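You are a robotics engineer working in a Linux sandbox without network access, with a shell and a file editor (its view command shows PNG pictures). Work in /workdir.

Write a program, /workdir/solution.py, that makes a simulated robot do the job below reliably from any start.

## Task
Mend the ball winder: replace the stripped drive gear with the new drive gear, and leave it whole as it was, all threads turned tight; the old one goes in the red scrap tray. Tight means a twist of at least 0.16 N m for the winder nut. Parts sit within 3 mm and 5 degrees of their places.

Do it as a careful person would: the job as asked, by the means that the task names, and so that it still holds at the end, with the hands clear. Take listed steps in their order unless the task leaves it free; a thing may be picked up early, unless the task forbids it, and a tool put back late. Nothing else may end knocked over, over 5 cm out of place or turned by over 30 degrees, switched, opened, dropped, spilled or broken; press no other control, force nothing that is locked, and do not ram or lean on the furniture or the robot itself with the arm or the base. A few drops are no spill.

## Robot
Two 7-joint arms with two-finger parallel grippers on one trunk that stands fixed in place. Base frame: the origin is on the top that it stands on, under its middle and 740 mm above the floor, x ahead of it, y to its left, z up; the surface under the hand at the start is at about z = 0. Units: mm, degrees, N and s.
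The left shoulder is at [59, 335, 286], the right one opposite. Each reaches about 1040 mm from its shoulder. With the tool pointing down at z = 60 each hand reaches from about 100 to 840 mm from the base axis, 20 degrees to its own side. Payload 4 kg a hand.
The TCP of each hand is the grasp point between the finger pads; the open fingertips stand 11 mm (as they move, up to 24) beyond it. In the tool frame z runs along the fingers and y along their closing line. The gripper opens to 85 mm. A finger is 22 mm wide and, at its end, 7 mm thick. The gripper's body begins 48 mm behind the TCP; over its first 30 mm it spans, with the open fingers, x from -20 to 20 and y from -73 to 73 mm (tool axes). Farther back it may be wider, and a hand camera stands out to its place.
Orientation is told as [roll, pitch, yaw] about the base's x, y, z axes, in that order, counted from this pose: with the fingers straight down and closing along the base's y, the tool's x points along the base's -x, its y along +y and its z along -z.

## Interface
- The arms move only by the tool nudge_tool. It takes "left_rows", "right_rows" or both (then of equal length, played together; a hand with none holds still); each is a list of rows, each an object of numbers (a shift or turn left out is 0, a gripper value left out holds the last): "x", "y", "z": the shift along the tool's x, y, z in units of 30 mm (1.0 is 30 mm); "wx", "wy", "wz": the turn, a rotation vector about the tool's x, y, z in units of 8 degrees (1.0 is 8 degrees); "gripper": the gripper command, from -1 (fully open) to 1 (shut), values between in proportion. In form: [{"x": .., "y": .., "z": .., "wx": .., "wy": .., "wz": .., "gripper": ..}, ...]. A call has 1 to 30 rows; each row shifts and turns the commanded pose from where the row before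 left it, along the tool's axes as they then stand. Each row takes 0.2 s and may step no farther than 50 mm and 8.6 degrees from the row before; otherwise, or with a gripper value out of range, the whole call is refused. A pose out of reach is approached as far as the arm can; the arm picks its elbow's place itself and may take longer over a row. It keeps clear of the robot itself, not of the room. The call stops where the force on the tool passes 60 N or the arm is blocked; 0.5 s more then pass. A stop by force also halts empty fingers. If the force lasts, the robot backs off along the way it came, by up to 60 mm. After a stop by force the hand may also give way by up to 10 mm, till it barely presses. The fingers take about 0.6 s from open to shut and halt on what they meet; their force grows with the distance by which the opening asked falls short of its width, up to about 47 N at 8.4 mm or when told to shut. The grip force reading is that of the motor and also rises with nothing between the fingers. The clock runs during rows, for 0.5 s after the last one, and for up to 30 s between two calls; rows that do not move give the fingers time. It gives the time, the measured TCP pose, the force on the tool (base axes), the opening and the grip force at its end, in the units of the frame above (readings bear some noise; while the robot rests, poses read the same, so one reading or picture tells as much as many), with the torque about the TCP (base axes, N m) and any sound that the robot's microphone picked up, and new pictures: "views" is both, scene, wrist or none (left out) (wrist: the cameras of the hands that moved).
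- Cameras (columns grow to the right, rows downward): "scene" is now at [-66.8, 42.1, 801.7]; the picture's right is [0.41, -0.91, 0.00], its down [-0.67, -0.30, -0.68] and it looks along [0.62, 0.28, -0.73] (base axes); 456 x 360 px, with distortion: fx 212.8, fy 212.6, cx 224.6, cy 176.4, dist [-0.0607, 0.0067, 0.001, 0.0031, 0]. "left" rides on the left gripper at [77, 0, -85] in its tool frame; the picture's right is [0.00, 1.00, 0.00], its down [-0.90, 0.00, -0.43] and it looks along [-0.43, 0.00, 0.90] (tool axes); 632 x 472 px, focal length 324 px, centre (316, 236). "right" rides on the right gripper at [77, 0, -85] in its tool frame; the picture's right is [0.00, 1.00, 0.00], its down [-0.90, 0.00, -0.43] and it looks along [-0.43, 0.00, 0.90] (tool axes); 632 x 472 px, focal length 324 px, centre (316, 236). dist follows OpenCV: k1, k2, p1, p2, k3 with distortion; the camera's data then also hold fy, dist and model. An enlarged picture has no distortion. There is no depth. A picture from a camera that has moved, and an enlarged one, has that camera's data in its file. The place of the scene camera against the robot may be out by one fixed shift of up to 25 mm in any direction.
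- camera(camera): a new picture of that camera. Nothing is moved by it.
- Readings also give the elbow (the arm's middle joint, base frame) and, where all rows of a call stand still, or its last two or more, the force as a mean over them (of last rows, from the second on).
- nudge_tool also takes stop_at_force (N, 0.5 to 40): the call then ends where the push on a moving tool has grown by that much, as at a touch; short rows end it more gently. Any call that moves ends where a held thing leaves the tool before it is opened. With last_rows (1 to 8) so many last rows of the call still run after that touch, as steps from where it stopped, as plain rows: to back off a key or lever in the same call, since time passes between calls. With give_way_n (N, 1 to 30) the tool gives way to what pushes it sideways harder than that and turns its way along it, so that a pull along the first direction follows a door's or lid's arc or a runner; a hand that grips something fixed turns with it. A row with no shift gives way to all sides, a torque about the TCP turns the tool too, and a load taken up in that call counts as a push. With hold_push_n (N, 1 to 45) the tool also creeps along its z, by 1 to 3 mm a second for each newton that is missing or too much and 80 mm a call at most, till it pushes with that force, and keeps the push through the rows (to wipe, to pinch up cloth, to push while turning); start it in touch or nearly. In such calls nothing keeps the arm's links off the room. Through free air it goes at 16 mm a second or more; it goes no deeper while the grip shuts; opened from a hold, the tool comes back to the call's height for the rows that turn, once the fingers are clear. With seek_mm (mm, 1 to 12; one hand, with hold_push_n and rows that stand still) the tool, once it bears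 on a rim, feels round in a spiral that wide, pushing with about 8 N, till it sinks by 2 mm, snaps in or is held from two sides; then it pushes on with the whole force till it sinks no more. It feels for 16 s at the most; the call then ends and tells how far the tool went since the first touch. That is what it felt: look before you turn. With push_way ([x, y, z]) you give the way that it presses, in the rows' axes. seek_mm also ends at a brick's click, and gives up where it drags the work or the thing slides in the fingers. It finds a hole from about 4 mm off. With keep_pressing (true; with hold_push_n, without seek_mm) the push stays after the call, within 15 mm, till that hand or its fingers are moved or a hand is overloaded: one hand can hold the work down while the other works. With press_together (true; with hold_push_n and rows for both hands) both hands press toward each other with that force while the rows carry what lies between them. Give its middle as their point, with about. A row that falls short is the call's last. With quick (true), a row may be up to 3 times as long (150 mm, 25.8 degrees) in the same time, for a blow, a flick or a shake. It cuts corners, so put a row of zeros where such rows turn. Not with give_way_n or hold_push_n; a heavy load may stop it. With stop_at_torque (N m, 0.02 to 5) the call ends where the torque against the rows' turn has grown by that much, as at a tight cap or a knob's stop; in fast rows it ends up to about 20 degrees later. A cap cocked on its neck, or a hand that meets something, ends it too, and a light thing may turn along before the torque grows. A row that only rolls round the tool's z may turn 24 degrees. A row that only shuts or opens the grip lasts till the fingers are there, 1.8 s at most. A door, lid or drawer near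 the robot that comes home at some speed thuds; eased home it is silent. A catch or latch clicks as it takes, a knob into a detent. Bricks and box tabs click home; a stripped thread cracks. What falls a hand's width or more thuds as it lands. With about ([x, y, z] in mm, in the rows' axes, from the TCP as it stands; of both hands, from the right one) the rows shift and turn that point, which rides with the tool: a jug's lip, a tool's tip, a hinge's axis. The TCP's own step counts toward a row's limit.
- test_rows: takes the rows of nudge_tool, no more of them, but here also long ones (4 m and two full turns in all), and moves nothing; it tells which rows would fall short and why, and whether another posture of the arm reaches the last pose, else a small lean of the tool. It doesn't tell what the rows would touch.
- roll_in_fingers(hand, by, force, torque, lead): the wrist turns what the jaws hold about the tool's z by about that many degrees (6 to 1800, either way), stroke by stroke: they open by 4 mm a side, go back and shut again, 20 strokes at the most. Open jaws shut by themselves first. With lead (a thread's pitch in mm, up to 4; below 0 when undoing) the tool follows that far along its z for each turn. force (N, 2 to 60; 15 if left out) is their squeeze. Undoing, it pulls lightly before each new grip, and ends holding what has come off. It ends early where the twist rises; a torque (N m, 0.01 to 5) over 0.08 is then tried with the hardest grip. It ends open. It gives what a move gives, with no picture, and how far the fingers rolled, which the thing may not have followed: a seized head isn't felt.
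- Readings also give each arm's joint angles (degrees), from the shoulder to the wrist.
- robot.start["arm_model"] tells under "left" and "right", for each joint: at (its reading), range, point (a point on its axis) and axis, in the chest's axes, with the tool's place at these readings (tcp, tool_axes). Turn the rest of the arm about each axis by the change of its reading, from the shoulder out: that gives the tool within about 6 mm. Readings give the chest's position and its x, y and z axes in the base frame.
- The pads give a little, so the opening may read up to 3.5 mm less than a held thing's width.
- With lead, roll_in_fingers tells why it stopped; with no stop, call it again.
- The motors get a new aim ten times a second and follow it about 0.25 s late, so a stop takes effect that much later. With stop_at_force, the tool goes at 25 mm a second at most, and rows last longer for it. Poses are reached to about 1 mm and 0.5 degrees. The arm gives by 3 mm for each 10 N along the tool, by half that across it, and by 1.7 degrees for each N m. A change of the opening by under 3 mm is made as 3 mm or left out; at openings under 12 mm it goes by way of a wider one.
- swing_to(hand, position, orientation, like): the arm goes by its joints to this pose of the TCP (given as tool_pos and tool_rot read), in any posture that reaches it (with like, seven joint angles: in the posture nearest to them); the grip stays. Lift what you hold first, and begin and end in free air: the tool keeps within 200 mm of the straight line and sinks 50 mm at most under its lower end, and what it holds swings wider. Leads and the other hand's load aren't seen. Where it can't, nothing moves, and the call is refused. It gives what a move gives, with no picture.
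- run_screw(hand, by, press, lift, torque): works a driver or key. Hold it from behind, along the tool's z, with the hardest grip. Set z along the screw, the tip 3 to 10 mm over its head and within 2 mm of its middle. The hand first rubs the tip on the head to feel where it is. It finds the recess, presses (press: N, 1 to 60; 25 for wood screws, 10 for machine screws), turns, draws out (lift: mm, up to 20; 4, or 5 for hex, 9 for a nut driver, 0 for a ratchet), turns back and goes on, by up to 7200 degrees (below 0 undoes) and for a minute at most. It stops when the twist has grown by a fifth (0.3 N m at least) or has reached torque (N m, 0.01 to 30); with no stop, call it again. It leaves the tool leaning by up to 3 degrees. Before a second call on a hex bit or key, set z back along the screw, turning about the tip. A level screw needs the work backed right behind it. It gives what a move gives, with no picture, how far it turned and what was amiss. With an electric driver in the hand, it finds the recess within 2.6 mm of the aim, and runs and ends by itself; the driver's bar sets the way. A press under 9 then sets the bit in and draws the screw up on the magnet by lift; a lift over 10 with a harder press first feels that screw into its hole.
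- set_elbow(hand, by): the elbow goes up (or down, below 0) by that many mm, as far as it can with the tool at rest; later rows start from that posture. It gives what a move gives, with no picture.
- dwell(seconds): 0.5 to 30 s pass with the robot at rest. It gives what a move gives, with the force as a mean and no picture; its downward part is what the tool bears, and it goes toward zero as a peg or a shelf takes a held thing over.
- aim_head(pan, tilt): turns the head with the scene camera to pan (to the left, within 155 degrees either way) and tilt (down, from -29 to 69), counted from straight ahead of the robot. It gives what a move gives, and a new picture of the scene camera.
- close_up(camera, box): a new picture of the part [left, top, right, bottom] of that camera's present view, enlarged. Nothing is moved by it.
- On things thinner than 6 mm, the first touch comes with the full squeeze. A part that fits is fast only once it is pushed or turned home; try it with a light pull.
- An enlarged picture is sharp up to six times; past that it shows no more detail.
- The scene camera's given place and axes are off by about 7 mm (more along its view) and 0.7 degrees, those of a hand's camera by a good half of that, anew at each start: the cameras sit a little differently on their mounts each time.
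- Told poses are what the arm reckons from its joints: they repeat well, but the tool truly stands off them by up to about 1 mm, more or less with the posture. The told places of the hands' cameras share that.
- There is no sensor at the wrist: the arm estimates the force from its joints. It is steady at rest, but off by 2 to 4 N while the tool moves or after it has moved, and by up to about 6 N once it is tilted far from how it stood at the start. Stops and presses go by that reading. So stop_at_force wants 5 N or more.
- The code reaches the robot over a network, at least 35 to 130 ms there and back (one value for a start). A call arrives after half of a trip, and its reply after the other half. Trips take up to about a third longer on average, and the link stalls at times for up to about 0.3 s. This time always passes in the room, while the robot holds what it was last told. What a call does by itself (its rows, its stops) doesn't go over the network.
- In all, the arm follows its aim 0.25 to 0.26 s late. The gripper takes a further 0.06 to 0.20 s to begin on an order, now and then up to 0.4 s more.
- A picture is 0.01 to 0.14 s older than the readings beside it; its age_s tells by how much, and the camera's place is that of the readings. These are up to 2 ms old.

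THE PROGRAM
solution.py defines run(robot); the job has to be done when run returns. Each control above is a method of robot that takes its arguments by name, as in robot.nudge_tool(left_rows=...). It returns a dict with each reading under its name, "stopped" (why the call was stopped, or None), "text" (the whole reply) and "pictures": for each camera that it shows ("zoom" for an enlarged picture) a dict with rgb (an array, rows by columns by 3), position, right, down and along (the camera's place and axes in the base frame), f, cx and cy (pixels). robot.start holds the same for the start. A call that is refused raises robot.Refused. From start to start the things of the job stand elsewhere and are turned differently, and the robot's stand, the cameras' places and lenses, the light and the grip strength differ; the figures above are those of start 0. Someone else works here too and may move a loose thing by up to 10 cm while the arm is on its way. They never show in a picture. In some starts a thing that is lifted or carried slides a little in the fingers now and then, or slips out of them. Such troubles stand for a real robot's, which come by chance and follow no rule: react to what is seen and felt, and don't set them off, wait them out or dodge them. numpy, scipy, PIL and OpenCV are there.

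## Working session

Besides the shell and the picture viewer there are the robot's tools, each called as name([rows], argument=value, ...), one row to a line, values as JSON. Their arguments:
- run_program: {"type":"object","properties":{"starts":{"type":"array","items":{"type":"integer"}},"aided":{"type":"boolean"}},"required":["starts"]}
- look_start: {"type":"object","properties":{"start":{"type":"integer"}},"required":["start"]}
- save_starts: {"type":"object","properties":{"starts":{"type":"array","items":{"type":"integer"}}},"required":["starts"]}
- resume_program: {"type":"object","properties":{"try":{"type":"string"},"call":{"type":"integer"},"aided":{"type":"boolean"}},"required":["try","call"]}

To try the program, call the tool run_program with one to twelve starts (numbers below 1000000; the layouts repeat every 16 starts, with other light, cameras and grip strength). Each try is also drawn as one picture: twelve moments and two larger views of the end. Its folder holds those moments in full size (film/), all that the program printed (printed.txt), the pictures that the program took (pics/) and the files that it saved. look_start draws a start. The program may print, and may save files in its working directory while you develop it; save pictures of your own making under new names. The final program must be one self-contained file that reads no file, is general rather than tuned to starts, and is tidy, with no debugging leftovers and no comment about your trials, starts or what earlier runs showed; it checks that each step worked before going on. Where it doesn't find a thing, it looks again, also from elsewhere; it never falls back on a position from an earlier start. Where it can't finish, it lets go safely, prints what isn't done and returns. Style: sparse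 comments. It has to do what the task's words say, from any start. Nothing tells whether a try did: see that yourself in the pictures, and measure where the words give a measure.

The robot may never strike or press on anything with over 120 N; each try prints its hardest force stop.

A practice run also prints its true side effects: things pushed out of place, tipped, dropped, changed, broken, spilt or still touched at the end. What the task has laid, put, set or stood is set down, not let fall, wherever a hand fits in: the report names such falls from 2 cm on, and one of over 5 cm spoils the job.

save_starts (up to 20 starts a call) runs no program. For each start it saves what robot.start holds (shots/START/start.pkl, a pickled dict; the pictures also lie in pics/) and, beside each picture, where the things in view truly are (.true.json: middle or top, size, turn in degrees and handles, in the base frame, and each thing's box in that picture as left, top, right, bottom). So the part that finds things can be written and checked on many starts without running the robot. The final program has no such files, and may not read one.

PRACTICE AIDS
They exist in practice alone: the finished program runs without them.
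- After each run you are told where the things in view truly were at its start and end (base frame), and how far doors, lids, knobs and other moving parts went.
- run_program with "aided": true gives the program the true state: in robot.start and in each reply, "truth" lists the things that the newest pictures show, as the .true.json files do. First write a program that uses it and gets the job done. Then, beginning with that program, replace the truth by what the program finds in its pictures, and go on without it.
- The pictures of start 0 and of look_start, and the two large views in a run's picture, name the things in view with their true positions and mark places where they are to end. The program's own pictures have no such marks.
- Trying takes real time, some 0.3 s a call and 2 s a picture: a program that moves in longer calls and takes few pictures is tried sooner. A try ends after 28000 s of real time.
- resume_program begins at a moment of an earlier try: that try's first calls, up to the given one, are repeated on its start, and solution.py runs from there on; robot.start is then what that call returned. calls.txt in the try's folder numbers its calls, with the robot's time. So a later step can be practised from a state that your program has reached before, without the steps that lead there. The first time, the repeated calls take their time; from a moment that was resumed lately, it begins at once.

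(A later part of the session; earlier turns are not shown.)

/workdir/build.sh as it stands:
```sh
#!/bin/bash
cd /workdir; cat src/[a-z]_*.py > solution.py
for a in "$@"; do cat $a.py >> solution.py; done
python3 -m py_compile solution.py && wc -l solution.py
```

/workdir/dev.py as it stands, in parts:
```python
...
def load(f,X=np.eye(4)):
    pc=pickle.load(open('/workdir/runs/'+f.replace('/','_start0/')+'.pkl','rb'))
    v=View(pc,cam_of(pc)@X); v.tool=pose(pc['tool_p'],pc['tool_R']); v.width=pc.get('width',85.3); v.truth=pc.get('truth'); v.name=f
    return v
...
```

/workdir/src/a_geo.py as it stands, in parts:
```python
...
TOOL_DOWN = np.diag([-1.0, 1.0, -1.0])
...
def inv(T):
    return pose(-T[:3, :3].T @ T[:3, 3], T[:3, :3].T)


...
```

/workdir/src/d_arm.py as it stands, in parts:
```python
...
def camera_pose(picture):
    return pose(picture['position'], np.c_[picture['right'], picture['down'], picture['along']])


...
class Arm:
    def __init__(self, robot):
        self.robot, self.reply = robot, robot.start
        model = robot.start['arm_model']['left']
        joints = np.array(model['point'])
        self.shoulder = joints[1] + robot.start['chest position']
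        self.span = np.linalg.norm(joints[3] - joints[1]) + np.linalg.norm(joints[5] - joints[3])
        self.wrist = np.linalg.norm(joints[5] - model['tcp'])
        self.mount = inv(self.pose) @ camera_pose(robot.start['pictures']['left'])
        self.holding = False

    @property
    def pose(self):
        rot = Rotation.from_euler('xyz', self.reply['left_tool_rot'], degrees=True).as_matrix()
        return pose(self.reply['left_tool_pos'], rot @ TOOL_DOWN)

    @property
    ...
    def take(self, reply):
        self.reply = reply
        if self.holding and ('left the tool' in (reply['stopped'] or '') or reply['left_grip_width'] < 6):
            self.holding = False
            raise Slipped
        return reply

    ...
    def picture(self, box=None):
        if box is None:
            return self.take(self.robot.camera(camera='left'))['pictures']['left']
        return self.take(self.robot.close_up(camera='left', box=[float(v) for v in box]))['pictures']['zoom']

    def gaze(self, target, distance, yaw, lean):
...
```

```bash
cd /workdir && cat src/f_job.py; cat dbg.py; cat dev.py
```

```text
# ---------------------------------------------------------------- the job

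NUT_LOOSE = 6.4
NUT_PITCH = 1.0
NUT_TORQUE = 0.3


class Job:
    def __init__(self, robot):
        self.robot, self.arm = robot, Arm(robot)
        self.bench = Bench(self.arm)

    # ---- getting about

    def cargo(self):
        points, b = hand_points(self.arm.width), self.bench
        return np.r_[points, carry(b.grip, b.held.points())] if b.held else points

    def clearance(self):
        """A function that tells by how much a tool pose is too low for safe travel."""
        heights, cargo = self.bench.heights(8, self.bench.held), self.cargo()

        def lack(T):
            points = carry(T, cargo)
            return (heights(points) + 6 - points[:, 2]).max()
        return lack

    def travel(self, goal):
        """Go to a pose, or to the first safe one above it, by the lowest short way over the parts."""
        arm, lack, start = self.arm, self.clearance(), self.arm.pose
        goal = shifted(goal, UP * max(0.0, lack(goal)))
        direct = arm.line(start, goal, 10, 5)
        s = np.arange(1, len(direct) + 1) / len(direct)
        side = np.cross(goal[:3, 3] - start[:3, 3], UP)
        best = None
        for bow in (0, -0.15, 0.15, -0.3, 0.3):
            path = [shifted(T, side * bow * np.sin(np.pi * t)) for T, t in zip(direct, s)]
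            need = np.array([lack(T) for T in path])
            for first in np.unique(np.linspace(max(0.0, min(lack(start), need[0])), max(0.0, need.max()), 9)):
                last = max(0.0, ((need - first * (1 - s)) / s).max())
                way = [shifted(T, UP * (first + (last - first) * t)) for T, t in zip(path, s)]
                cost = first + last + 1.5 * abs(bow) ** 1.5 * np.linalg.norm(side) + 20 * max(0.0, 8 - min(map(arm.slack, way)))
                if best is None or cost < best[0]:
                    best = cost, first, last, way
        _, first, last, way = best
        step = 25 if self.bench.held else 40
        poses = arm.line(start, shifted(start, UP * first), step) + [shifted(start, UP * first)] if first > 1 else []
        for T, following in zip(way, way[1:]):
            if not near(poses[-1] if poses else start, following, step, 8.3):
                poses.append(T)
        poses += way[-1:] * 2
        if last > 1:
            poses += arm.line(way[-1], goal, step) + [goal]
        if not arm.follow(poses) or not near(arm.pose, goal, 8, 4):
            raise Hindered('the hand did not get to its place')

    def watch(self, point, distance, yaw=None, lean=15):
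        pose_ = self.arm.gaze(point, distance, self.arm.azimuth(point) - 180 if yaw is None else yaw, lean)
        if pose_ is None:
            return None
        self.travel(pose_)
        return self.bench.look()

    # ---- finding things

    def bobbin_spots(self):
        """Places of teal patches of the bobbin's size, from the first pictures and then from a look round."""
        def pictures():
            yield from (self.robot.start['pictures'][name] for name in ('left', 'scene', 'right'))
            for pan in (30, -20, 80):
                yield self.robot.aim_head(pan=pan, tilt=45)['pictures']['scene']

        for picture in pictures():
            view = View(picture, camera_pose(picture))
            _, _, stats, middles = cv2.connectedComponentsWithStats((self.bench.light.agree(view.tones, TEAL) > 0.8).astype(np.uint8))
            spots = view.ground(middles[1:], 100.0)
            areas = stats[1:, cv2.CC_STAT_AREA] * (view.project(spots)[1] / view.f) ** 2
            yield from (spots[k] for k in np.argsort(np.abs(np.log(areas / 3500)))[:2] if 700 < areas[k] < 12000)

    def survey(self):
        arm, b = self.arm, self.bench
        arm.jaws(85)
        for spot in self.bobbin_spots():
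            above = arm.gaze(spot - UP * 50, 400, arm.azimuth(spot) - 180, 20)
            if above is not None and arm.follow(arm.line(arm.pose, above) + [above]):
                views = b.look()
                if b.find_winder(views[0], spot):
                    break
        else:
            raise Unfinished('the winder was not found')
        shots = [(views[0], views[0].camera, b.blockers(*b.parts))]
        b.sample_mat(views)
        for part in (b.tray, b.new):
            b.search(part, views)
        for turn, lean in ((90, -25), (270, 35), (180, 20)):
            views = self.watch(carry(b.home, (0, 0, 45)), 280, yaw_of(b.home) - turn, lean)
            if views:
                shots.append((views[0], views[0].camera @ inv(b.correction), b.blockers(*b.parts)))
                b.calibrate(shots, 10)
        if b.calibrate(shots, 3) < 3:
            raise Unfinished('the winder could not be measured')
        b.sample_mat([shot[0] for shot in shots])
        self.note_turns(b.look())
        for part in (b.tray, b.new):
            if part.T is None:
                self.find(part)

    def note_turns(self, views):
        """Record how the crank and the bobbin are turned, so that they go back the same way."""
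        b = self.bench
        b.track_winder(views)
        for part, driven in ((b.crank, (b.old, b.new, b.nut)), (b.bobbin, (b.pinion,))):
            starts = [part.T @ upright((0, 0, 0), yaw) for yaw in range(0, part.period, 10)]
            found = b.match(part, starts, views, (0.4, 0.4, 0.5, 1, 1, 8), 5)
            if not b.convinces(part, found, views):
                raise Unfinished(f'the {part.name} is not on the winder')
            for p in (part, *driven):
                p.seat = upright(p.seat[:3, 3], wrap(yaw_of(inv(b.base.T) @ found.T), part.period))
                if p.mounted:
                    p.T = b.base.T @ p.seat

    def find(self, part):
        """Look for a part where it was last, then all over the board."""
        b = self.bench
        spots = [] if part.T is None else [(carry(part.T, (part.hold, 0, 0)), 260, 0)]
        spots += [(carry(b.home, (x, 70, 0)), 380, turn) for turn in (0, 60) for x in (230, 0, -230)]
        for point, distance, turn in spots:
            views = self.watch(point, distance, self.arm.azimuth(point) - 180 + turn)
            if views and ((part.T is not None and b.measure(part, views, 7)) or b.search(part, views)):
                return
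        raise Unfinished(f'the {part.name} was not found')

    # ---- taking and putting

    def grasps(self, part, goal):
        """Ways to hold a part, as (tool pose in its frame, goal turned to suit), the most comfortable first."""
        arm, ways = self.arm, []
        for spin in range(0, 360, 180 if part.flats else 15):
            for lean in (0, 12, -12, 25, -25, 35, 42, 50, 58):
                rot, angle = hand_turn(spin + 180, lean), np.radians(abs(lean))
                beyond = min(6.0, 11 * np.tan(angle))
                axis = np.array([part.hold, 0, part.floor + 11 * np.sin(angle) + beyond * np.cos(angle)])
                hold = pose(axis + (beyond - fingertip(part.width)) * rot[:, 2], rot)
                for turn in range(0, 360, part.period):
                    end = goal @ upright((0, 0, 0), turn)
                    tools = [part.T @ hold, end @ hold]
                    slack = min(arm.slack(shifted(T, UP * 75)) for T in tools)
                    if slack > 10 and all(map(arm.reaches, tools)):
                        cost = abs(lean - part.lean) / 8 + sum(abs(arm.roll(T)) for T in tools) / 50 + max(0, 40 - slack) / 10
                        ways.append((cost + (3 if part.flats and spin else 0), hold, end))
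        return [way[1:] for way in sorted(ways, key=lambda way: way[0])]

    def plan(self, part, goals):
        b, opening = self.bench, int(part.width + 16)
        for goal in islice(goals(part), 12):
            for hold, end in self.grasps(part, goal)[:80]:
                if not any(b.touches(shifted(T @ hold, UP * up), opening, part) for T in (part.T, end) for up in (0, 25)):
                    return hold, end
        raise Unfinished(f'there is no way to take the {part.name}')

    def approach(self, part, goals):
        """Hover over a part and measure it until the grasp is settled."""
        arm, b = self.arm, self.bench
        hold, end = self.plan(part, goals)
        for _ in range(6):
            self.travel(shifted(part.T @ hold, UP * 40))
            believed = part.T
            views = b.look(*self.details(part))
            if not (b.measure(part, views) or b.search(part, views)):
                self.find(part)
            elif near(part.T, believed, 6, 2.5):
                return hold, end
            hold, end = self.plan(part, goals)
        raise Hindered(f'the {part.name} keeps moving')

    def details(self, part):
        b = self.bench
        close = {b.new: (40, 30), b.nut: (8, 32), b.bobbin: (70, 32), b.crank: (10, 40)}
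        return [(carry(part.T, UP * close[part][0]), close[part][1])] if part in close else []

    def pick(self, part, goals):
        arm, b = self.arm, self.bench
        arm.jaws(part.width + 16)
        hold, end = self.approach(part, goals)
        tool = part.T @ hold
        arm.settle(shifted(tool, UP * (arm.pose[2, 3] - tool[2, 3])), 1.0)
        if not arm.move(tool, 5, stop_at_force=12):
            raise Hindered(f'the fingers met something on the way to the {part.name}')
        arm.settle(tool, 0.5)
        arm.jaws(0)
        if not -4.5 < arm.reply['left_grip_width'] - part.width < 2.5:
            raise Hindered(f'the {part.name} is not between the fingers')
        grip = inv(arm.pose) @ part.T
        b.held, b.grip, arm.holding = part, shifted(grip, (0, -carry(grip, (part.hold, 0, part.floor))[1], 0)), True
        rise = b.base.T[2, 3] + part.clear + 7 - part.T[2, 3] if part.mounted else 12
        was_mounted, part.mounted = part.mounted, False
        if not arm.rise(rise, 5, stop_at_force=16):
            part.mounted = was_mounted
            arm.move(tool, 5)
            self.release()
            raise Hindered(f'the {part.name} does not come free')
        return end

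    def release(self):
        arm, b = self.arm, self.bench
        if b.held:
            b.held.T = arm.pose @ b.grip
        b.held = None
        arm.jaws(min(85, arm.width + 16))
        arm.rise(20, 10)
        arm.follow(arm.line(arm.pose, top := shifted(arm.pose, UP * 22), 11) + [top])

    def hover(self, part, goal, height):
        self.travel(shifted(goal, UP * height) @ inv(self.bench.grip))

    def lower(self, goal, gentle_from, force=11):
        """Sink till the held part is just past `goal`, slowly from that height on; gives what is still missing."""
        arm, b = self.arm, self.bench
        tool = goal @ inv(b.grip)
        slow, start = shifted(tool, UP * min(gentle_from, arm.pose[2, 3] - tool[2, 3])), arm.pose
        poses = arm.line(start, slow, 3.5) if start[2, 3] > slow[2, 3] + 0.5 else []
        if not arm.follow(poses + arm.line(slow, shifted(tool, -UP), 1.4), stop_at_force=force):
            gap = arm.pose[2, 3] - tool[2, 3]
            arm.rise(1.0)
            return gap
        return arm.pose[2, 3] - tool[2, 3]

    def free_places(self, part):
        """Places on the mat with room for a part, the nearest to its usual one first."""
        b = self.bench
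        heights, points = b.heights(20, part), part.points(200)
        spots = np.mgrid[-380:381:15, 90:216:10].reshape(2, -1).T
        tried = []
        for x, y in sorted(spots, key=lambda spot: np.linalg.norm(spot - part.park)):
            T = b.home @ pose((x, y, 0))
            at = carry(T, points)
            if not any(near(T, other, 25, 1) for other in tried) and b.on_board(at, 3).all() and heights(at).max() < T[2, 3] + 1:
                tried.append(T)
                yield T

    def park(self, part, goal):
        b = self.bench
        for _ in range(5):
            self.hover(part, goal, 14)
            views = b.look()
            known = b.track_held(views)
            if b.mat_is_free(part, goal, views[0]):
                self.arm.settle(shifted(goal, UP * 14) @ inv(b.grip), 1.5)
                if self.lower(goal, 4 if known else 14) < (3 if known else 14):
                    self.release()
                    part.T = b.flat(part.T)
                    return
            self.arm.rise(60)
            views = b.look()
            for other in b.others(part):
                if not other.mounted and not b.measure(other, views):
                    b.search(other, views)
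            turn = b.home[:3, :3].T @ goal[:3, :3]
            goal = next((T @ pose(rot=turn) for T in self.free_places(part) if not near(T @ pose(rot=turn), goal, 30, 1)
                         and self.arm.reaches(T @ pose(rot=turn) @ inv(b.grip))), goal)
        raise Unfinished(f'there is no room to lay the {part.name} down')

    def tray_floor(self, part):
        return [self.bench.flat(self.bench.tray.T, 4)]

    def discard(self, part, goal):
        b = self.bench
        for _ in range(4):
            self.hover(part, goal, 26)
            views = b.look()
            b.track_held(views)
            seen = b.measure(b.tray, views, 6)
            if not seen:
                self.find(b.tray)
            before, goal = goal, pose(self.tray_floor(part)[0][:3, 3], goal[:3, :3])
            if seen and near(before, goal, 10, 1):
                self.arm.settle(shifted(goal, UP * 26) @ inv(b.grip), 1.5)
                if self.lower(goal, 4) < 3:
                    self.release()
                    part.T = b.flat(part.T, 4)
                    return
                self.arm.rise(25)
        raise Hindered('the old gear does not go into the tray')

    def seat_of(self, part):
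        b = self.bench
        if part is b.nut:
            return [shifted(b.base.T @ part.seat, UP * NUT_LOOSE)]
        driver = {b.crank: b.new, b.bobbin: b.pinion}.get(part)
        off = 0.0 if driver is None else wrap(yaw_of(driver.T) - yaw_of(b.base.T @ part.seat), 90)
        return [b.base.T @ part.seat @ upright((0, 0, 0), off)]

    def install(self, part, goal):
        arm, b = self.arm, self.bench
        turn = upright((0, 0, 0), 90 * round(yaw_of(inv(self.seat_of(part)[0]) @ goal) / 90))
        entry = part.entry - (goal[2, 3] - b.base.T[2, 3])
        self.hover(part, goal, entry + part.clear - part.entry + 7)
        misses = iter([(0, 0), (1, 0), (-1, 0), (0, 1), (0, -1), (1.5, 1.5), (-1.5, -1.5), (1.5, -1.5), (-1.5, 1.5)])
        nudge = np.zeros(3)
        for _ in range(16):
            before = self.seat_of(part)[0] @ turn @ inv(b.grip)
            part.T = arm.pose @ b.grip
            views = b.look(*self.details(part))
            if not b.track_held(views):
                raise Hindered(f'the {part.name} sits askew in the fingers')
            b.track_winder(views)
            if part is b.new:
                turn = upright((0, 0, 0), 90 * round(yaw_of(inv(self.seat_of(part)[0]) @ part.T) / 90))
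            goal = shifted(self.seat_of(part)[0] @ turn, nudge)
            tool = goal @ inv(b.grip)
< truncated lines 312-316 >
...          arm.settle(shifted(tool, UP * (height + 4)), 1.0)
                self.hover(part, goal, height)
                continue
            arm.settle(shifted(tool, UP * height))
            if height < entry + 9 or arm.move(shifted(tool, UP * (entry + 2.5)), 4, stop_at_force=11):
                arm.settle(shifted(tool, UP * (entry + 2.5)))
                gap = self.lower(shifted(goal, UP * (entry - 4)), 10) + entry - 4
                if gap < entry - 3:
                    gap = self.lower(goal, 3, 14)
                if gap < 1.6:
                    self.release()
                    part.T, part.mounted = goal, True
                    return
            arm.rise(max(5.0, tool[2, 3] + entry + 6 - arm.pose[2, 3]), 4)
            miss = next(misses, None)
            if miss is None:
                break
            nudge = b.base.T[:3, :3] @ np.r_[miss, 0]
        raise Hindered(f'the {part.name} does not go onto the winder')

    def seated(self, part):
        b = self.bench
        seat = self.seat_of(part)[0]
        turn = abs(wrap(yaw_of(part.T) - yaw_of(seat), part.period))
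        loose = part is b.nut
        return np.linalg.norm(part.T[:3, 3] - seat[:3, 3]) < 2.2 and tilt_of(part.T) < (8 if loose else 3.8) and (loose or turn < 4)

    def parked(self, part):
        return not part.mounted and tilt_of(part.T) < 3 and abs(part.T[2, 3] - self.bench.home[2, 3]) < 2.5

    def in_tray(self, part):
        x, y, z = (inv(self.bench.tray.T) @ part.T)[:3, 3]
        return max(abs(x), abs(y)) < 16 and z < 7 and tilt_of(part.T) < 4

    def bring(self, part, goals, deliver, arrived):
        """Move a part until it is seen where it belongs."""
        b = self.bench
        for _ in range(7):
            try:
                deliver(part, self.pick(part, goals))
                if not b.measure(part, b.look(*self.details(part))):
                    self.find(part)
                if arrived(part):
                    return
            except (Slipped, Hindered) as trouble:
                print(f'{part.name}: {str(trouble) or "it slipped out"}; trying again')
                self.recover(part)
        raise Unfinished(f'the {part.name} could not be moved to its place')

    def recover(self, part):
        """Get the hand empty and clear, and find the part again."""
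        arm, b = self.arm, self.bench
        try:
            if arm.holding:
                arm.rise(max(5.0, b.base.T[2, 3] + part.clear + 7 - (arm.pose @ b.grip)[2, 3]), 5, stop_at_force=16)
                now = arm.pose @ b.grip
                self.park(part, pose(next(self.free_places(part))[:3, 3], b.flat(now)[:3, :3]))
                return
        except Slipped:
            pass
        fell = b.held is not None
        self.release()
        if fell:
            part.T = b.flat(part.T)
        self.find(part)

    # ---- the nut

    def over_nut(self):
        """Measure the nut from above; gives its height over the seat and the tool pose that turns it."""
        arm, b = self.arm, self.bench
        rot = hand_turn(yaw_of(b.crank.T) + 180)
        hold = pose(b.nut.T[:3, 3] + UP * (b.nut.floor + fingertip(b.nut.width)), rot)
        self.travel(shifted(hold, UP * 36))
        views = b.look(*self.details(b.nut))
        b.track_winder(views)
        seat = b.base.T @ b.nut.seat
        found = b.match(b.nut, [shifted(seat, UP * up) for up in (0, 3, NUT_LOOSE)], views, (0.3, 0.3, 4, 0.7, 0.7, 1), 3)
        if not b.convinces(b.nut, found, views):
            raise Hindered('the nut is not on its stud')
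        b.nut.T = found.T
        return found.T[2, 3] - seat[2, 3], pose((*seat[:2, 3], found.T[2, 3] + b.nut.floor + fingertip(b.nut.width)), rot)

    def spin_nut(self, tool, strokes):
        """Turn the nut by strokes of a third of a turn; a negative number undoes it."""
        arm, b = self.arm, self.bench
        way = float(np.sign(strokes))
        arm.jaws(b.nut.width + 9)
        arm.settle(shifted(tool, UP * (arm.pose[2, 3] - tool[2, 3])), 1.0)
        if not arm.move(tool, 5, stop_at_force=12):
            raise Hindered('the fingers met something on the way to the nut')
        tool = tool @ pose(rot=turned(UP * -60 * way))
        for k in range(0, abs(strokes), 2):
            arm.settle(shifted(tool, -UP * way * NUT_PITCH * k / 3), 0.6)
            squeeze = jaw_command(0 if way < 0 and k == 0 else b.nut.width - 6)
            stroke = [squeeze] + [{'wz': 3 * way}] * 5 + [jaw_command(b.nut.width + 9)] + [{'wz': -3 * way}] * 5
            if not arm.send(stroke * min(2, abs(strokes) - k)):
                raise Hindered('the hand was stopped while turning the nut')
        arm.move(arm.pose @ pose(rot=turned(UP * 60 * way)))
        arm.rise(30, 10)

    def undo_nut(self):
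        for attempt in range(6):
            try:
                height, tool = self.over_nut()
                if attempt and height > NUT_LOOSE - 0.8:
                    return
                self.spin_nut(tool, -int(np.ceil((NUT_LOOSE - max(height, 0)) * 3 / NUT_PITCH + 2.5)))
            except Hindered as trouble:
                print(f'nut: {trouble}; trying again')
                self.arm.jaws(44)
                self.arm.rise(30, 10)
        raise Unfinished('the nut does not come undone')

    def tighten_nut(self):
        arm, b = self.arm, self.bench
        tight = False
        for _ in range(7):
            height, tool = self.over_nut()
            if tight and height < 1.2:
                return
            if height > 1.2:
                self.spin_nut(tool, int((height - 0.3) * 3 / NUT_PITCH))
                continue
            arm.jaws(b.nut.width + 9)
            arm.settle(shifted(tool, UP * (arm.pose[2, 3] - tool[2, 3])), 1.0)
            if arm.move(tool, 5, stop_at_force=12):
                arm.settle(tool)
                for _ in range(4):
                    reply = arm.take(self.robot.roll_in_fingers(hand='left', by=540, force=15, lead=NUT_PITCH, torque=NUT_TORQUE))
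                    tight = 'torque asked for' in (reply['stopped'] or '') and abs(reply['fingers rolled']) < 25
                    if tight:
                        break
            arm.rise(30, 10)
        raise Unfinished('the nut could not be tightened')

    # ---- all of it

    def take_off(self, part):
        if part is self.bench.nut:
            self.undo_nut()
        self.bring(part, self.free_places, self.park, self.parked)

    def put_on(self, part):
        self.bring(part, self.seat_of, self.install, self.seated)
        if part is self.bench.nut:
            self.tighten_nut()

    def steps(self):
        b = self.bench
        stack = [b.bridge, b.crank, b.nut, b.bobbin]
        return ([('find the winder, the tray and the new gear', self.survey)]
                + [(f'take off the {p.name}', partial(self.take_off, p)) for p in stack[::-1]]
                + [('put the stripped gear in the tray', partial(self.bring, b.old, self.tray_floor, self.discard, self.in_tray))]
                + [(f'fit the {p.name}', partial(self.put_on, p)) for p in [b.new] + stack])

    def withdraw(self):
        """Set down whatever is held and take the hand clear."""
        arm, b = self.arm, self.bench
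        if arm.holding:
            arm.rise(b.home[2, 3] - 5 - (arm.pose @ b.grip)[2, 3], 2.5, stop_at_force=10)
            self.release()
        elif arm.width < 44:
            arm.jaws(44)
        if arm.pose[2, 3] < 230:
            arm.rise(230 - arm.pose[2, 3])


def run(robot):
    job = Job(robot)
    steps = job.steps()
    try:
        while steps:
            steps[0][1]()
            steps.pop(0)
        print('The winder is mended.')
    except (Unfinished, Hindered, Slipped, robot.Refused) as trouble:
        print(f'Stopped: {str(trouble) or "a part slipped out"}. Not done: {"; ".join(name for name, _ in steps)}.')
    try:
        job.withdraw()
    except Slipped:
        job.withdraw()

# ======== debug hooks
import pickle as _pk, time as _tm, traceback as _tb, os as _os
np.set_printoptions(precision=2,suppress=True,linewidth=220)
_S=dict(n=0,job=None,views=None,t0=_tm.process_time())
def _W(T):
    b=_S['job'].bench
    return twist_of(inv(b.home)@T) if b.home is not None else twist_of(T)
def _log(*a): print('%6.1f'%_S['job'].arm.reply['time'],*a,flush=True)
def _flush():
    if _S['views'] is None: return
    views,n,tool,width=_S['views']; _S['views']=None; b=_S['job'].bench; ims=[]
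    sol=np.concatenate([hand_solids(width)[:-1]@inv(tool)]+[p.shape.solids@inv(p.T) for p in b.others()])
    cols=[(0,255,0),(255,0,255),(0,0,255),(255,255,0),(255,0,0),(255,128,0),(0,128,255),(0,0,255),(255,255,255)]
    for v in views:
        im=v.rgb.astype(np.uint8)[:,:,::-1].copy()
        for c,p in zip(cols,b.parts):
            if p.T is None: continue
            for q in outline(p.shape,p.T,v,sol,6)[1]: cv2.circle(im,(int(q[0]*8),int(q[1]*8)),4,c,-1,cv2.LINE_AA,3)
        cv2.putText(im,'L%d'%n,(3,14),0,.5,(0,255,255)); ims.append(im)
    cv2.imwrite('L%03d.jpg'%n,np.hstack(ims))
def _wrap(cls,name,after=None,before=None):
    f=getattr(cls,name)
    def g(self,*a,**k):
        if before: before(self,*a,**k)
        r=f(self,*a,**k)
        if after: after(self,r,*a,**k)
        return r
    setattr(cls,name,g)
_wrap(Job,'__init__',after=lambda s,r,*a:_S.update(job=s))
def _look(s,views,*a):
    _S['n']+=1; _S['views']=(views,_S['n'],s.arm.pose,s.arm.width)
    _pk.dump(dict(views=[dict(rgb=v.rgb.astype(np.uint8),f=v.f,cx=v.centre[0]+.5,cy=v.centre[1]+.5,camera=v.camera) for v in views],reply={k:v for k,v in s.arm.reply.items() if k!='pictures'},
        parts={p.name:(p.T,p.mounted,p.seat) for p in s.parts},home=s.home,correction=s.correction,light=(s.light.mat,s.light.doubt),held=s.held and s.held.name,grip=s.grip),open('L%03d.pkl'%_S['n'],'wb'))
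    _log('LOOK L%d'%_S['n'],_W(s.arm.pose)[:3],'roll %.0f'%s.arm.roll(s.arm.pose),'slack %.0f'%s.arm.slack(s.arm.pose),'cpu %.1f'%(_tm.process_time()-_S['t0']))
_wrap(Bench,'look',after=_look,before=lambda s,*a:_flush())
_wrap(Arm,'send',before=lambda s,*a,**k:_flush())
def _take(s,reply):
    if reply['stopped'] or 'short' in reply['text'] or reply.get('sound'):
        print('%6.1f'%reply['time'],'   STOP',reply['stopped'],reply.get('sound',''),'F',reply['left_ft_force'],'g',reply['left_grip_width'],reply.get('fingers rolled',''),[l for l in reply['text'].split('\n') if 'short' in l])
_wrap(Arm,'take',before=_take)
def _truth(p):
    t=_S['job'].arm.reply.get('truth'); t=t['things'] if isinstance(t,dict) else t
    for x in t or []:
        if x['name'].endswith(p.name) and 'centre' in x and p.T is not None:
            sk=p.shape.skin[:,:3]; c=carry(p.T,(sk.min(0)+sk.max(0))/2)
            return 'ERR %s yaw %.1f tilt %s'%(_S['job'].bench.home[:3,:3].T@(c-x['centre']),wrap(yaw_of(p.T)+180-x['yaw'],p.period),x['tilt'])
    return ''
def _conv(s,r,part,found,views):
    _log('   conv',part.name,r,'score %.2f seen %.0f'%(found.score,found.seen),'paint %.2f share %.2f'%paint_match(part.shape,found.T,views[0],s.blockers(part),s.light),_W(found.T))
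_wrap(Bench,'convinces',after=_conv)
_wrap(Bench,'measure',after=lambda s,r,p,*a,**k:_log('   measure',p.name,r,_W(p.T),_truth(p)))
_wrap(Bench,'search',after=lambda s,r,p,*a:_log('   search',p.name,r,_truth(p)))
_fit=fit
def fit(*a,**k):
    r=_fit(*a,**k); _S['best']=max(_S.get('best',0),r.score); _S['last']=r; return r
_wrap(Bench,'track_winder',after=lambda s,r,*a:_log('   winder',r,'%.2f %.0f'%(_S['last'].score,_S['last'].seen),_W(s.base.T)))
_wrap(Bench,'track_held',before=lambda s,*a:_S.update(g=s.grip,best=0),after=lambda s,r,*a:_log('   held',s.held.name,r,'%.2f'%_S['best'],'change',twist_of(s.grip@inv(_S['g']))[3:],(s.grip-_S['g'])[:3,3],_truth(s.held)))
_wrap(Bench,'calibrate',after=lambda s,r,*a:_log('   calibrate',r,twist_of(s.correction),twist_of(s.home)))
_wrap(Bench,'find_winder',before=lambda s,*a:_S.update(best=0),after=lambda s,r,*a:_log('   find_winder',r,'%.2f'%_S['best']))
_wrap(Bench,'sample_mat',after=lambda s,r,*a:_log('   mat',s.light.mat))
_wrap(Bench,'mat_is_free',after=lambda s,r,*a:r or _log('   mat NOT free'))
_ag=agreement
def agreement(*a):
    r=_ag(*a); _S.setdefault('ag',[]).append(r); return r
_wrap(Bench,'square_up',before=lambda s,*a:_S.update(ag=[]),after=lambda s,r,*a:_log('   square',(np.array(_S['ag'])*100).astype(int)))
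_wrap(Job,'plan',after=lambda s,r,p,*a:_log('   plan',p.name,'lean %.0f'%(180-tilt_of(r[0])),'rolls %.0f %.0f'%(s.arm.roll(p.T@r[0]),s.arm.roll(r[1]@r[0])),'end',_W(r[1])))
_wrap(Job,'lower',after=lambda s,r,*a,**k:_log('   lower gap %.1f'%r,'F',s.arm.reply['left_ft_force'],'lateral',(inv(a[0])@s.arm.pose@s.bench.grip)[:2,3]))
_wrap(Job,'over_nut',after=lambda s,r:_log('   nut height %.2f'%r[0]))
for _n in ('pick','park','install','discard','recover','find','take_off','put_on'):
    _wrap(Job,_n,before=lambda s,p,*a,_n=_n:_log(_n.upper(),p.name))
_wrap(Job,'spin_nut',before=lambda s,t,n:_log('SPIN',n))
_wrap(Job,'release',before=lambda s:_log('   release width',s.arm.reply['left_grip_width']))
_run=run
def run(robot):
    try: _run(robot)
    except Exception: _tb.print_exc(file=__import__('sys').stdout)
    _flush()
import sys, pickle, json, glob, os, time
for f in sorted(glob.glob('/workdir/src/[a-z]_*.py')): exec(compile(open(f).read(),f,'exec'))
np.set_printoptions(precision=2,suppress=True,linewidth=200)
WT=upright((693.0,452.55,11),45)
def Wp(u,v,z,yaw=0): return WT@upright((u,v,z-11),yaw)
def inW(T):
    t=inv(WT)@T; return np.r_[t[:3,3]+[0,0,11],turn_of(t[:3,:3])]
def cam_of(pc): return pose(pc['position'],np.c_[pc['right'],pc['down'],pc['along']])
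def load(f,X=np.eye(4)):
    pc=pickle.load(open('/workdir/runs/'+f.replace('/','_start0/')+'.pkl','rb'))
    v=View(pc,cam_of(pc)@X); v.tool=pose(pc['tool_p'],pc['tool_R']); v.width=pc.get('width',85.3); v.truth=pc.get('truth'); v.name=f
    return v
def draw(view,items,solids=np.zeros((0,18,4)),k=2,box=None):
    im=view.rgb.astype(np.uint8)[:,:,::-1]
    x0,y0,x1,y1=box or (0,0,*view.size)
    im=cv2.resize(im[y0:y1,x0:x1],None,fx=k,fy=k,interpolation=cv2.INTER_CUBIC)
    allsol=np.concatenate([solids]+[s.solids@inv(T) for s,T in items])
    cols=[(0,255,0),(255,0,255),(0,255,255),(255,255,0),(0,0,255),(255,128,0),(128,255,128),(255,255,255)]
    for i,(s,T) in enumerate(items):
        if not len(s.edges): continue
        _,px,_,_=outline(s,T,view,allsol,pitch=max(1.5,5/k))
        for p in px:
            q=((p-[x0,y0]+.5)*k-.5)
            cv2.circle(im,(int(round(q[0]*8)),int(round(q[1]*8))),5,cols[i%8],-1,cv2.LINE_AA,3)
    cv2.putText(im,getattr(view,'name',''),(3,12),0,.45,(0,255,255))
    return im
def sheet(ims,cols,out='/tmp/m.png'):
    h=max(i.shape[0] for i in ims); w=max(i.shape[1] for i in ims)
    M=np.zeros((h*((len(ims)+cols-1)//cols),w*cols,3),np.uint8)
    for k,i in enumerate(ims): M[k//cols*h:k//cols*h+i.shape[0],k%cols*w:k%cols*w+i.shape[1]]=i
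    cv2.imwrite(out,M)
NONE=np.zeros((0,18,4))
```

```bash
cd /workdir && sed -n 308,320p src/f_job.py && ./build.sh dbg
```

```text
            if part is b.new:
                turn = upright((0, 0, 0), 90 * round(yaw_of(inv(self.seat_of(part)[0]) @ part.T) / 90))
            goal = shifted(self.seat_of(part)[0] @ turn, nudge)
            tool = goal @ inv(b.grip)
            if b.touches(tool, int(part.width) + 10, part, margin=0.5) or not arm.reaches(tool):
                raise Hindered(f'the {part.name} has shifted too far in the fingers')
            height = max(part.T[2, 3] - goal[2, 3], entry + 3)
            if not near(tool, before, 3, 2):
                arm.settle(shifted(tool, UP * (height + 4)), 1.0)
                self.hover(part, goal, height)
                continue
            arm.settle(shifted(tool, UP * height))
            if height < entry + 9 or arm.move(shifted(tool, UP * (entry + 2.5)), 4, stop_at_force=11):
1448 solution.py
```

run_program(starts=[0], aided=true)

```text
start 0: the program ran to its end; ended at 7 s after 3 calls; force stops 0; side effects: none; picture: runs/017_start0/film.png
truly, at the start (base frame, mm): new drive gear middle [892.0, 602.0, 34.0], turned 140.0 degrees; winder bridge middle [693.0, 453.0, 57.0], turned -135.0 degrees; winder crank middle [656.0, 415.0, 88.0], turned -135.0 degrees; winder bobbin middle [742.0, 502.0, 103.0], turned -135.0 degrees; winder nut middle [672.0, 431.0, 86.0], turned -135.0 degrees; stripped drive gear middle [672.0, 431.0, 54.0], turned -135.0 degrees; red scrap tray top [488.0, 247.0, 15.0], turned 45.0 degrees; scrap tray middle [488.0, 247.0, 22.0], turned -135.0 degrees
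truly, at the end (base frame, mm): new drive gear middle [892.0, 602.0, 34.0], turned 140.0 degrees; winder bridge middle [693.0, 453.0, 57.0], turned -135.0 degrees; winder crank middle [656.0, 415.0, 88.0], turned -135.0 degrees; winder bobbin middle [742.0, 502.0, 103.0], turned -135.0 degrees; winder nut middle [672.0, 431.0, 86.0], turned -135.0 degrees; stripped drive gear middle [672.0, 431.0, 54.0], turned -135.0 degrees; red scrap tray top [488.0, 247.0, 15.0], turned 45.0 degrees; ball winder base middle [693.0, 453.0, 70.0], turned -135.0 degrees; winder board middle [651.0, 495.0, 11.0], turned -135.0 degrees; winder leaflet middle [965.0, 356.0, 133.0], turned -134.0 degrees; scrap tray middle [488.0, 247.0, 22.0], turned -135.0 degrees
Traceback (most recent call last):
  File "solution.py", line 1446, in run
    try: _run(robot)
         ~~~~^^^^^^^
  File "solution.py", line 1362, in run
    steps[0][1]()
    ~~~~~~~~~~~^^
  File "solution.py", line 960, in survey
    views = b.look()
  File "solution.py", line 1397, in g
    if after: after(self,r,*a,**k)
              ~~~~~^^^^^^^^^^^^^^^
  File "solution.py", line 1402, in _look
    _S['n']+=1; _S['views']=(views,_S['n'],s.arm.pose,s.arm.width)
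                                           ^^^^^^^^^^
  File "solution.py", line 535, in pose
    rot = Rotation.from_euler('xyz', self.reply['left_tool_rot'], degrees=True).as_matrix()
                                     ~~~~~~~~~~^^^^^^^^^^^^^^^^^
KeyError: 'left_tool_rot'
```

```bash
cd /workdir && python3 - <<'E'
s=open('src/d_arm.py').read()
s=s.replace('''        self.robot, self.reply = robot, robot.start
''','''        self.robot, self.holding = robot, False
        self.take(robot.start)
''')
s=s.replace('''        self.holding = False

    @property
    def pose(self):
        rot = Rotation.from_euler('xyz', self.reply['left_tool_rot'], degrees=True).as_matrix()
        return pose(self.reply['left_tool_pos'], rot @ TOOL_DOWN)
''','')
s=s.replace('''        self.reply = reply
        if self.holding''','''        rot = Rotation.from_euler('xyz', reply['left_tool_rot'], degrees=True).as_matrix()
        self.reply, self.pose = reply, pose(reply['left_tool_pos'], rot @ TOOL_DOWN)
        if self.holding''')
s=s.replace('''            return self.take(self.robot.camera(camera='left'))['pictures']['left']
        return self.take(self.robot.close_up(camera='left', box=[float(v) for v in box]))['pictures']['zoom']
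''','''            picture = self.robot.camera(camera='left')['pictures']['left']
            self.pose = camera_pose(picture) @ inv(self.mount)
            return picture
        return self.robot.close_up(camera='left', box=[float(v) for v in box])['pictures']['zoom']
''')
open('src/d_arm.py','w').write(s)
s=open('dbg.py').read()
s=s.replace("if reply['stopped'] or","if reply.get('stopped') or")
open('dbg.py','w').write(s)
E
python3 - <<'E'
import pickle
d=pickle.load(open('/workdir/shots/0/start.pkl','rb'))
print(d.keys()); p=d['pictures']['left']; print({k:v for k,v in p.items() if k!='rgb'})
E
ls runs/017_start0 runs/017_start0/pics; cat runs/017_start0/pics/*left.json | head -60
```

```text
dict_keys(['stopped', 'text', 'time', 'left_tool_pos', 'left_tool_rot', 'left_ft_force', 'left_ft_torque', 'left_grip_width', 'left_grip_force', 'left_joint angles', 'left_elbow', 'right_tool_pos', 'right_tool_rot', 'right_ft_force', 'right_ft_torque', 'right_grip_width', 'right_grip_force', 'right_joint angles', 'right_elbow', 'chest position', 'chest axes', 'head pan, tilt', 'pictures', 'arm_model'])
{'position': array([275.9, 472.6, 445.2]), 'right': array([5.e-04, 1.e+00, 3.e-04]), 'down': array([ 9.029e-01, -6.000e-04,  4.298e-01]), 'along': array([ 4.298e-01,  1.000e-04, -9.029e-01]), 'f': 324.5, 'cx': 316.0, 'cy': 236.0, 'age_s': 0.044}
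runs/017_start0:
calls.txt
film
film.png
pics
printed.txt
solution.py

runs/017_start0/pics:
000_left.json
000_left.png
000_right.json
000_right.png
000_scene.json
000_scene.png
004_left.json
004_left.png
{"position": [275.9, 472.6, 445.2], "right": [0.0005, 1.0, 0.0003], "down": [0.9029, -0.0006, 0.4298], "along": [0.4298, 0.0001, -0.9029], "f": 324.5, "cx": 316.0, "cy": 236.0, "age_s": 0.044}{"position": [689.2, 496.6, 449.6], "right": [0.2486, -0.9686, 0.002], "down": [-0.9641, -0.2472, 0.0976], "along": [-0.0941, -0.0262, -0.9952], "f": 324.5, "cx": 316.0, "cy": 236.0, "age_s": 0.043}
```

```bash
cd /workdir && ./build.sh dbg
```

```text
1446 solution.py
```

run_program(starts=[0], aided=true)

```text
start 0: the program ran to its end; ended at 252 s after 133 calls; force stops 0; side effects: none; picture: runs/018_start0/film.png
truly, at the start (base frame, mm): new drive gear middle [892.0, 602.0, 34.0], turned 140.0 degrees; winder bridge middle [693.0, 453.0, 57.0], turned -135.0 degrees; winder crank middle [656.0, 415.0, 88.0], turned -135.0 degrees; winder bobbin middle [742.0, 502.0, 103.0], turned -135.0 degrees; winder nut middle [672.0, 431.0, 86.0], turned -135.0 degrees; stripped drive gear middle [672.0, 431.0, 54.0], turned -135.0 degrees; red scrap tray top [488.0, 247.0, 15.0], turned 45.0 degrees; scrap tray middle [488.0, 247.0, 22.0], turned -135.0 degrees
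truly, at the end (base frame, mm): new drive gear middle [892.0, 602.0, 34.0], turned 140.0 degrees; winder bridge middle [693.0, 453.0, 57.0], turned -135.0 degrees; winder crank middle [513.0, 530.0, 34.0], turned -135.0 degrees; winder bobbin middle [645.0, 620.0, 49.0], turned -135.0 degrees; winder nut middle [590.0, 507.0, 19.0], turned -62.0 degrees; stripped drive gear middle [671.0, 432.0, 54.0], turned -135.0 degrees; red scrap tray top [488.0, 247.0, 15.0], turned 45.0 degrees; winder board middle [650.0, 495.0, 11.0], turned -135.0 degrees; ball winder base middle [693.0, 453.0, 70.0], turned -135.0 degrees; scrap tray middle [488.0, 247.0, 22.0], turned -135.0 degrees
 0.51 1886 [-0.66  0.24  0.1   0.01 -0.03 -0.  ]
 197.8    conv nut True score 0.65 seen 385 paint 0.66 share 1.00 [-30.59   0.36  73.26   0.05  -0.25   0.07]
 197.8    nut height 6.17
 197.8 PICK nut
 199.2    plan nut lean 0 rolls -9 -18 end [-35. 110.   0.   0.   0.   0.]
 202.1 LOOK L15 [-30.84   2.82 140.58] roll -9 slack 94 cpu 6.2
 202.1    winder True 0.60 2334 [-0.45  0.59  0.22 -0.03 -0.04  0.01]
 202.1    conv nut True score 0.81 seen 376 paint 0.29 share 1.00 [-30.54   0.79  73.46   0.19   0.23   0.08]
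 202.1    measure nut True [-30.54   0.79  73.46   0.19   0.23   0.08] ERR [-0.16  1.25 -0.15] yaw 17.0 tilt 0
 210.6 PARK nut
 213.6 LOOK L16 [-35.37 112.09  47.55] roll -18 slack 174 cpu 6.5
 213.6    held nut True 0.57 change [ 0.05  0.31 -0.03] [1.04 0.77 1.69] ERR [-1.01  1.63 -1.7 ] yaw 17.0 tilt 1
 217.8    lower gap -1.2 F [-1.4, 0.8, 4.1] lateral [0.52 0.09]
 217.8    release width 28.1
 221.2 LOOK L17 [-35.42 113.27  70.1 ] roll -18 slack 166 cpu 6.8
 221.2    conv nut True score 0.68 seen 374 paint 0.89 share 1.00 [-34.63 111.64  -0.05  -0.01  -0.01   0.15]
 221.2    measure nut True [-34.63 111.64  -0.05  -0.01  -0.01   0.15] ERR [-0.52  1.11 -0.65] yaw 17.0 tilt 0
 221.2 TAKE_OFF crank
 221.2 PICK crank
 222.7    plan crank lean 0 rolls 37 21 end [-50. 180.   0.   0.   0.   0.]
 225.4 LOOK L18 [-47.01   2.31 120.26] roll 37 slack 112 cpu 7.0
 225.4    winder True 0.64 1945 [-0.81  0.54 -0.07  0.   -0.03  0.01]
 225.4    conv crank True score 0.79 seen 540 paint 0.72 share 0.98 [-30.7    0.36  54.27  -1.1   -1.87  -0.02]
 225.4    measure crank True [-30.7    0.36  54.27  -1.1   -1.87  -0.02] ERR [-0.47  1.33 -0.57] yaw -0.1 tilt 2
 237.4 PARK crank
 241.0 LOOK L19 [-66.55 181.43  39.25] roll 21 slack 230 cpu 7.4
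 241.0    held crank True 0.71 change [ 0.28 -0.17  0.24] [0.9  0.66 2.32] ERR [-2.28  0.49 -1.49] yaw 0.5 tilt 0
 245.3    lower gap -1.6 F [-1.4, 0.3, 2.5] lateral [-0.63  0.72]
 245.3    release width 29.9
 248.7 LOOK L20 [-68.04 182.61  69.52] roll 22 slack 223 cpu 7.7
 248.7    conv crank True score 0.84 seen 524 paint 0.81 share 1.00 [-51.59 182.24  -0.12   0.04   0.04   0.15]
 248.7    measure crank True [-51.59 182.24  -0.12   0.04   0.04   0.15] ERR [-1.15  1.   -0.21] yaw 0.0 tilt 0
 248.7 TAKE_OFF bridge
 248.7 PICK bridge
Stopped: there is no way to take the bridge. Not done: take off the bridge; put the stripped gear in the tray; fit the new drive gear; fit the bridge; fit the crank; fit the nut; fit the bobbin.
```

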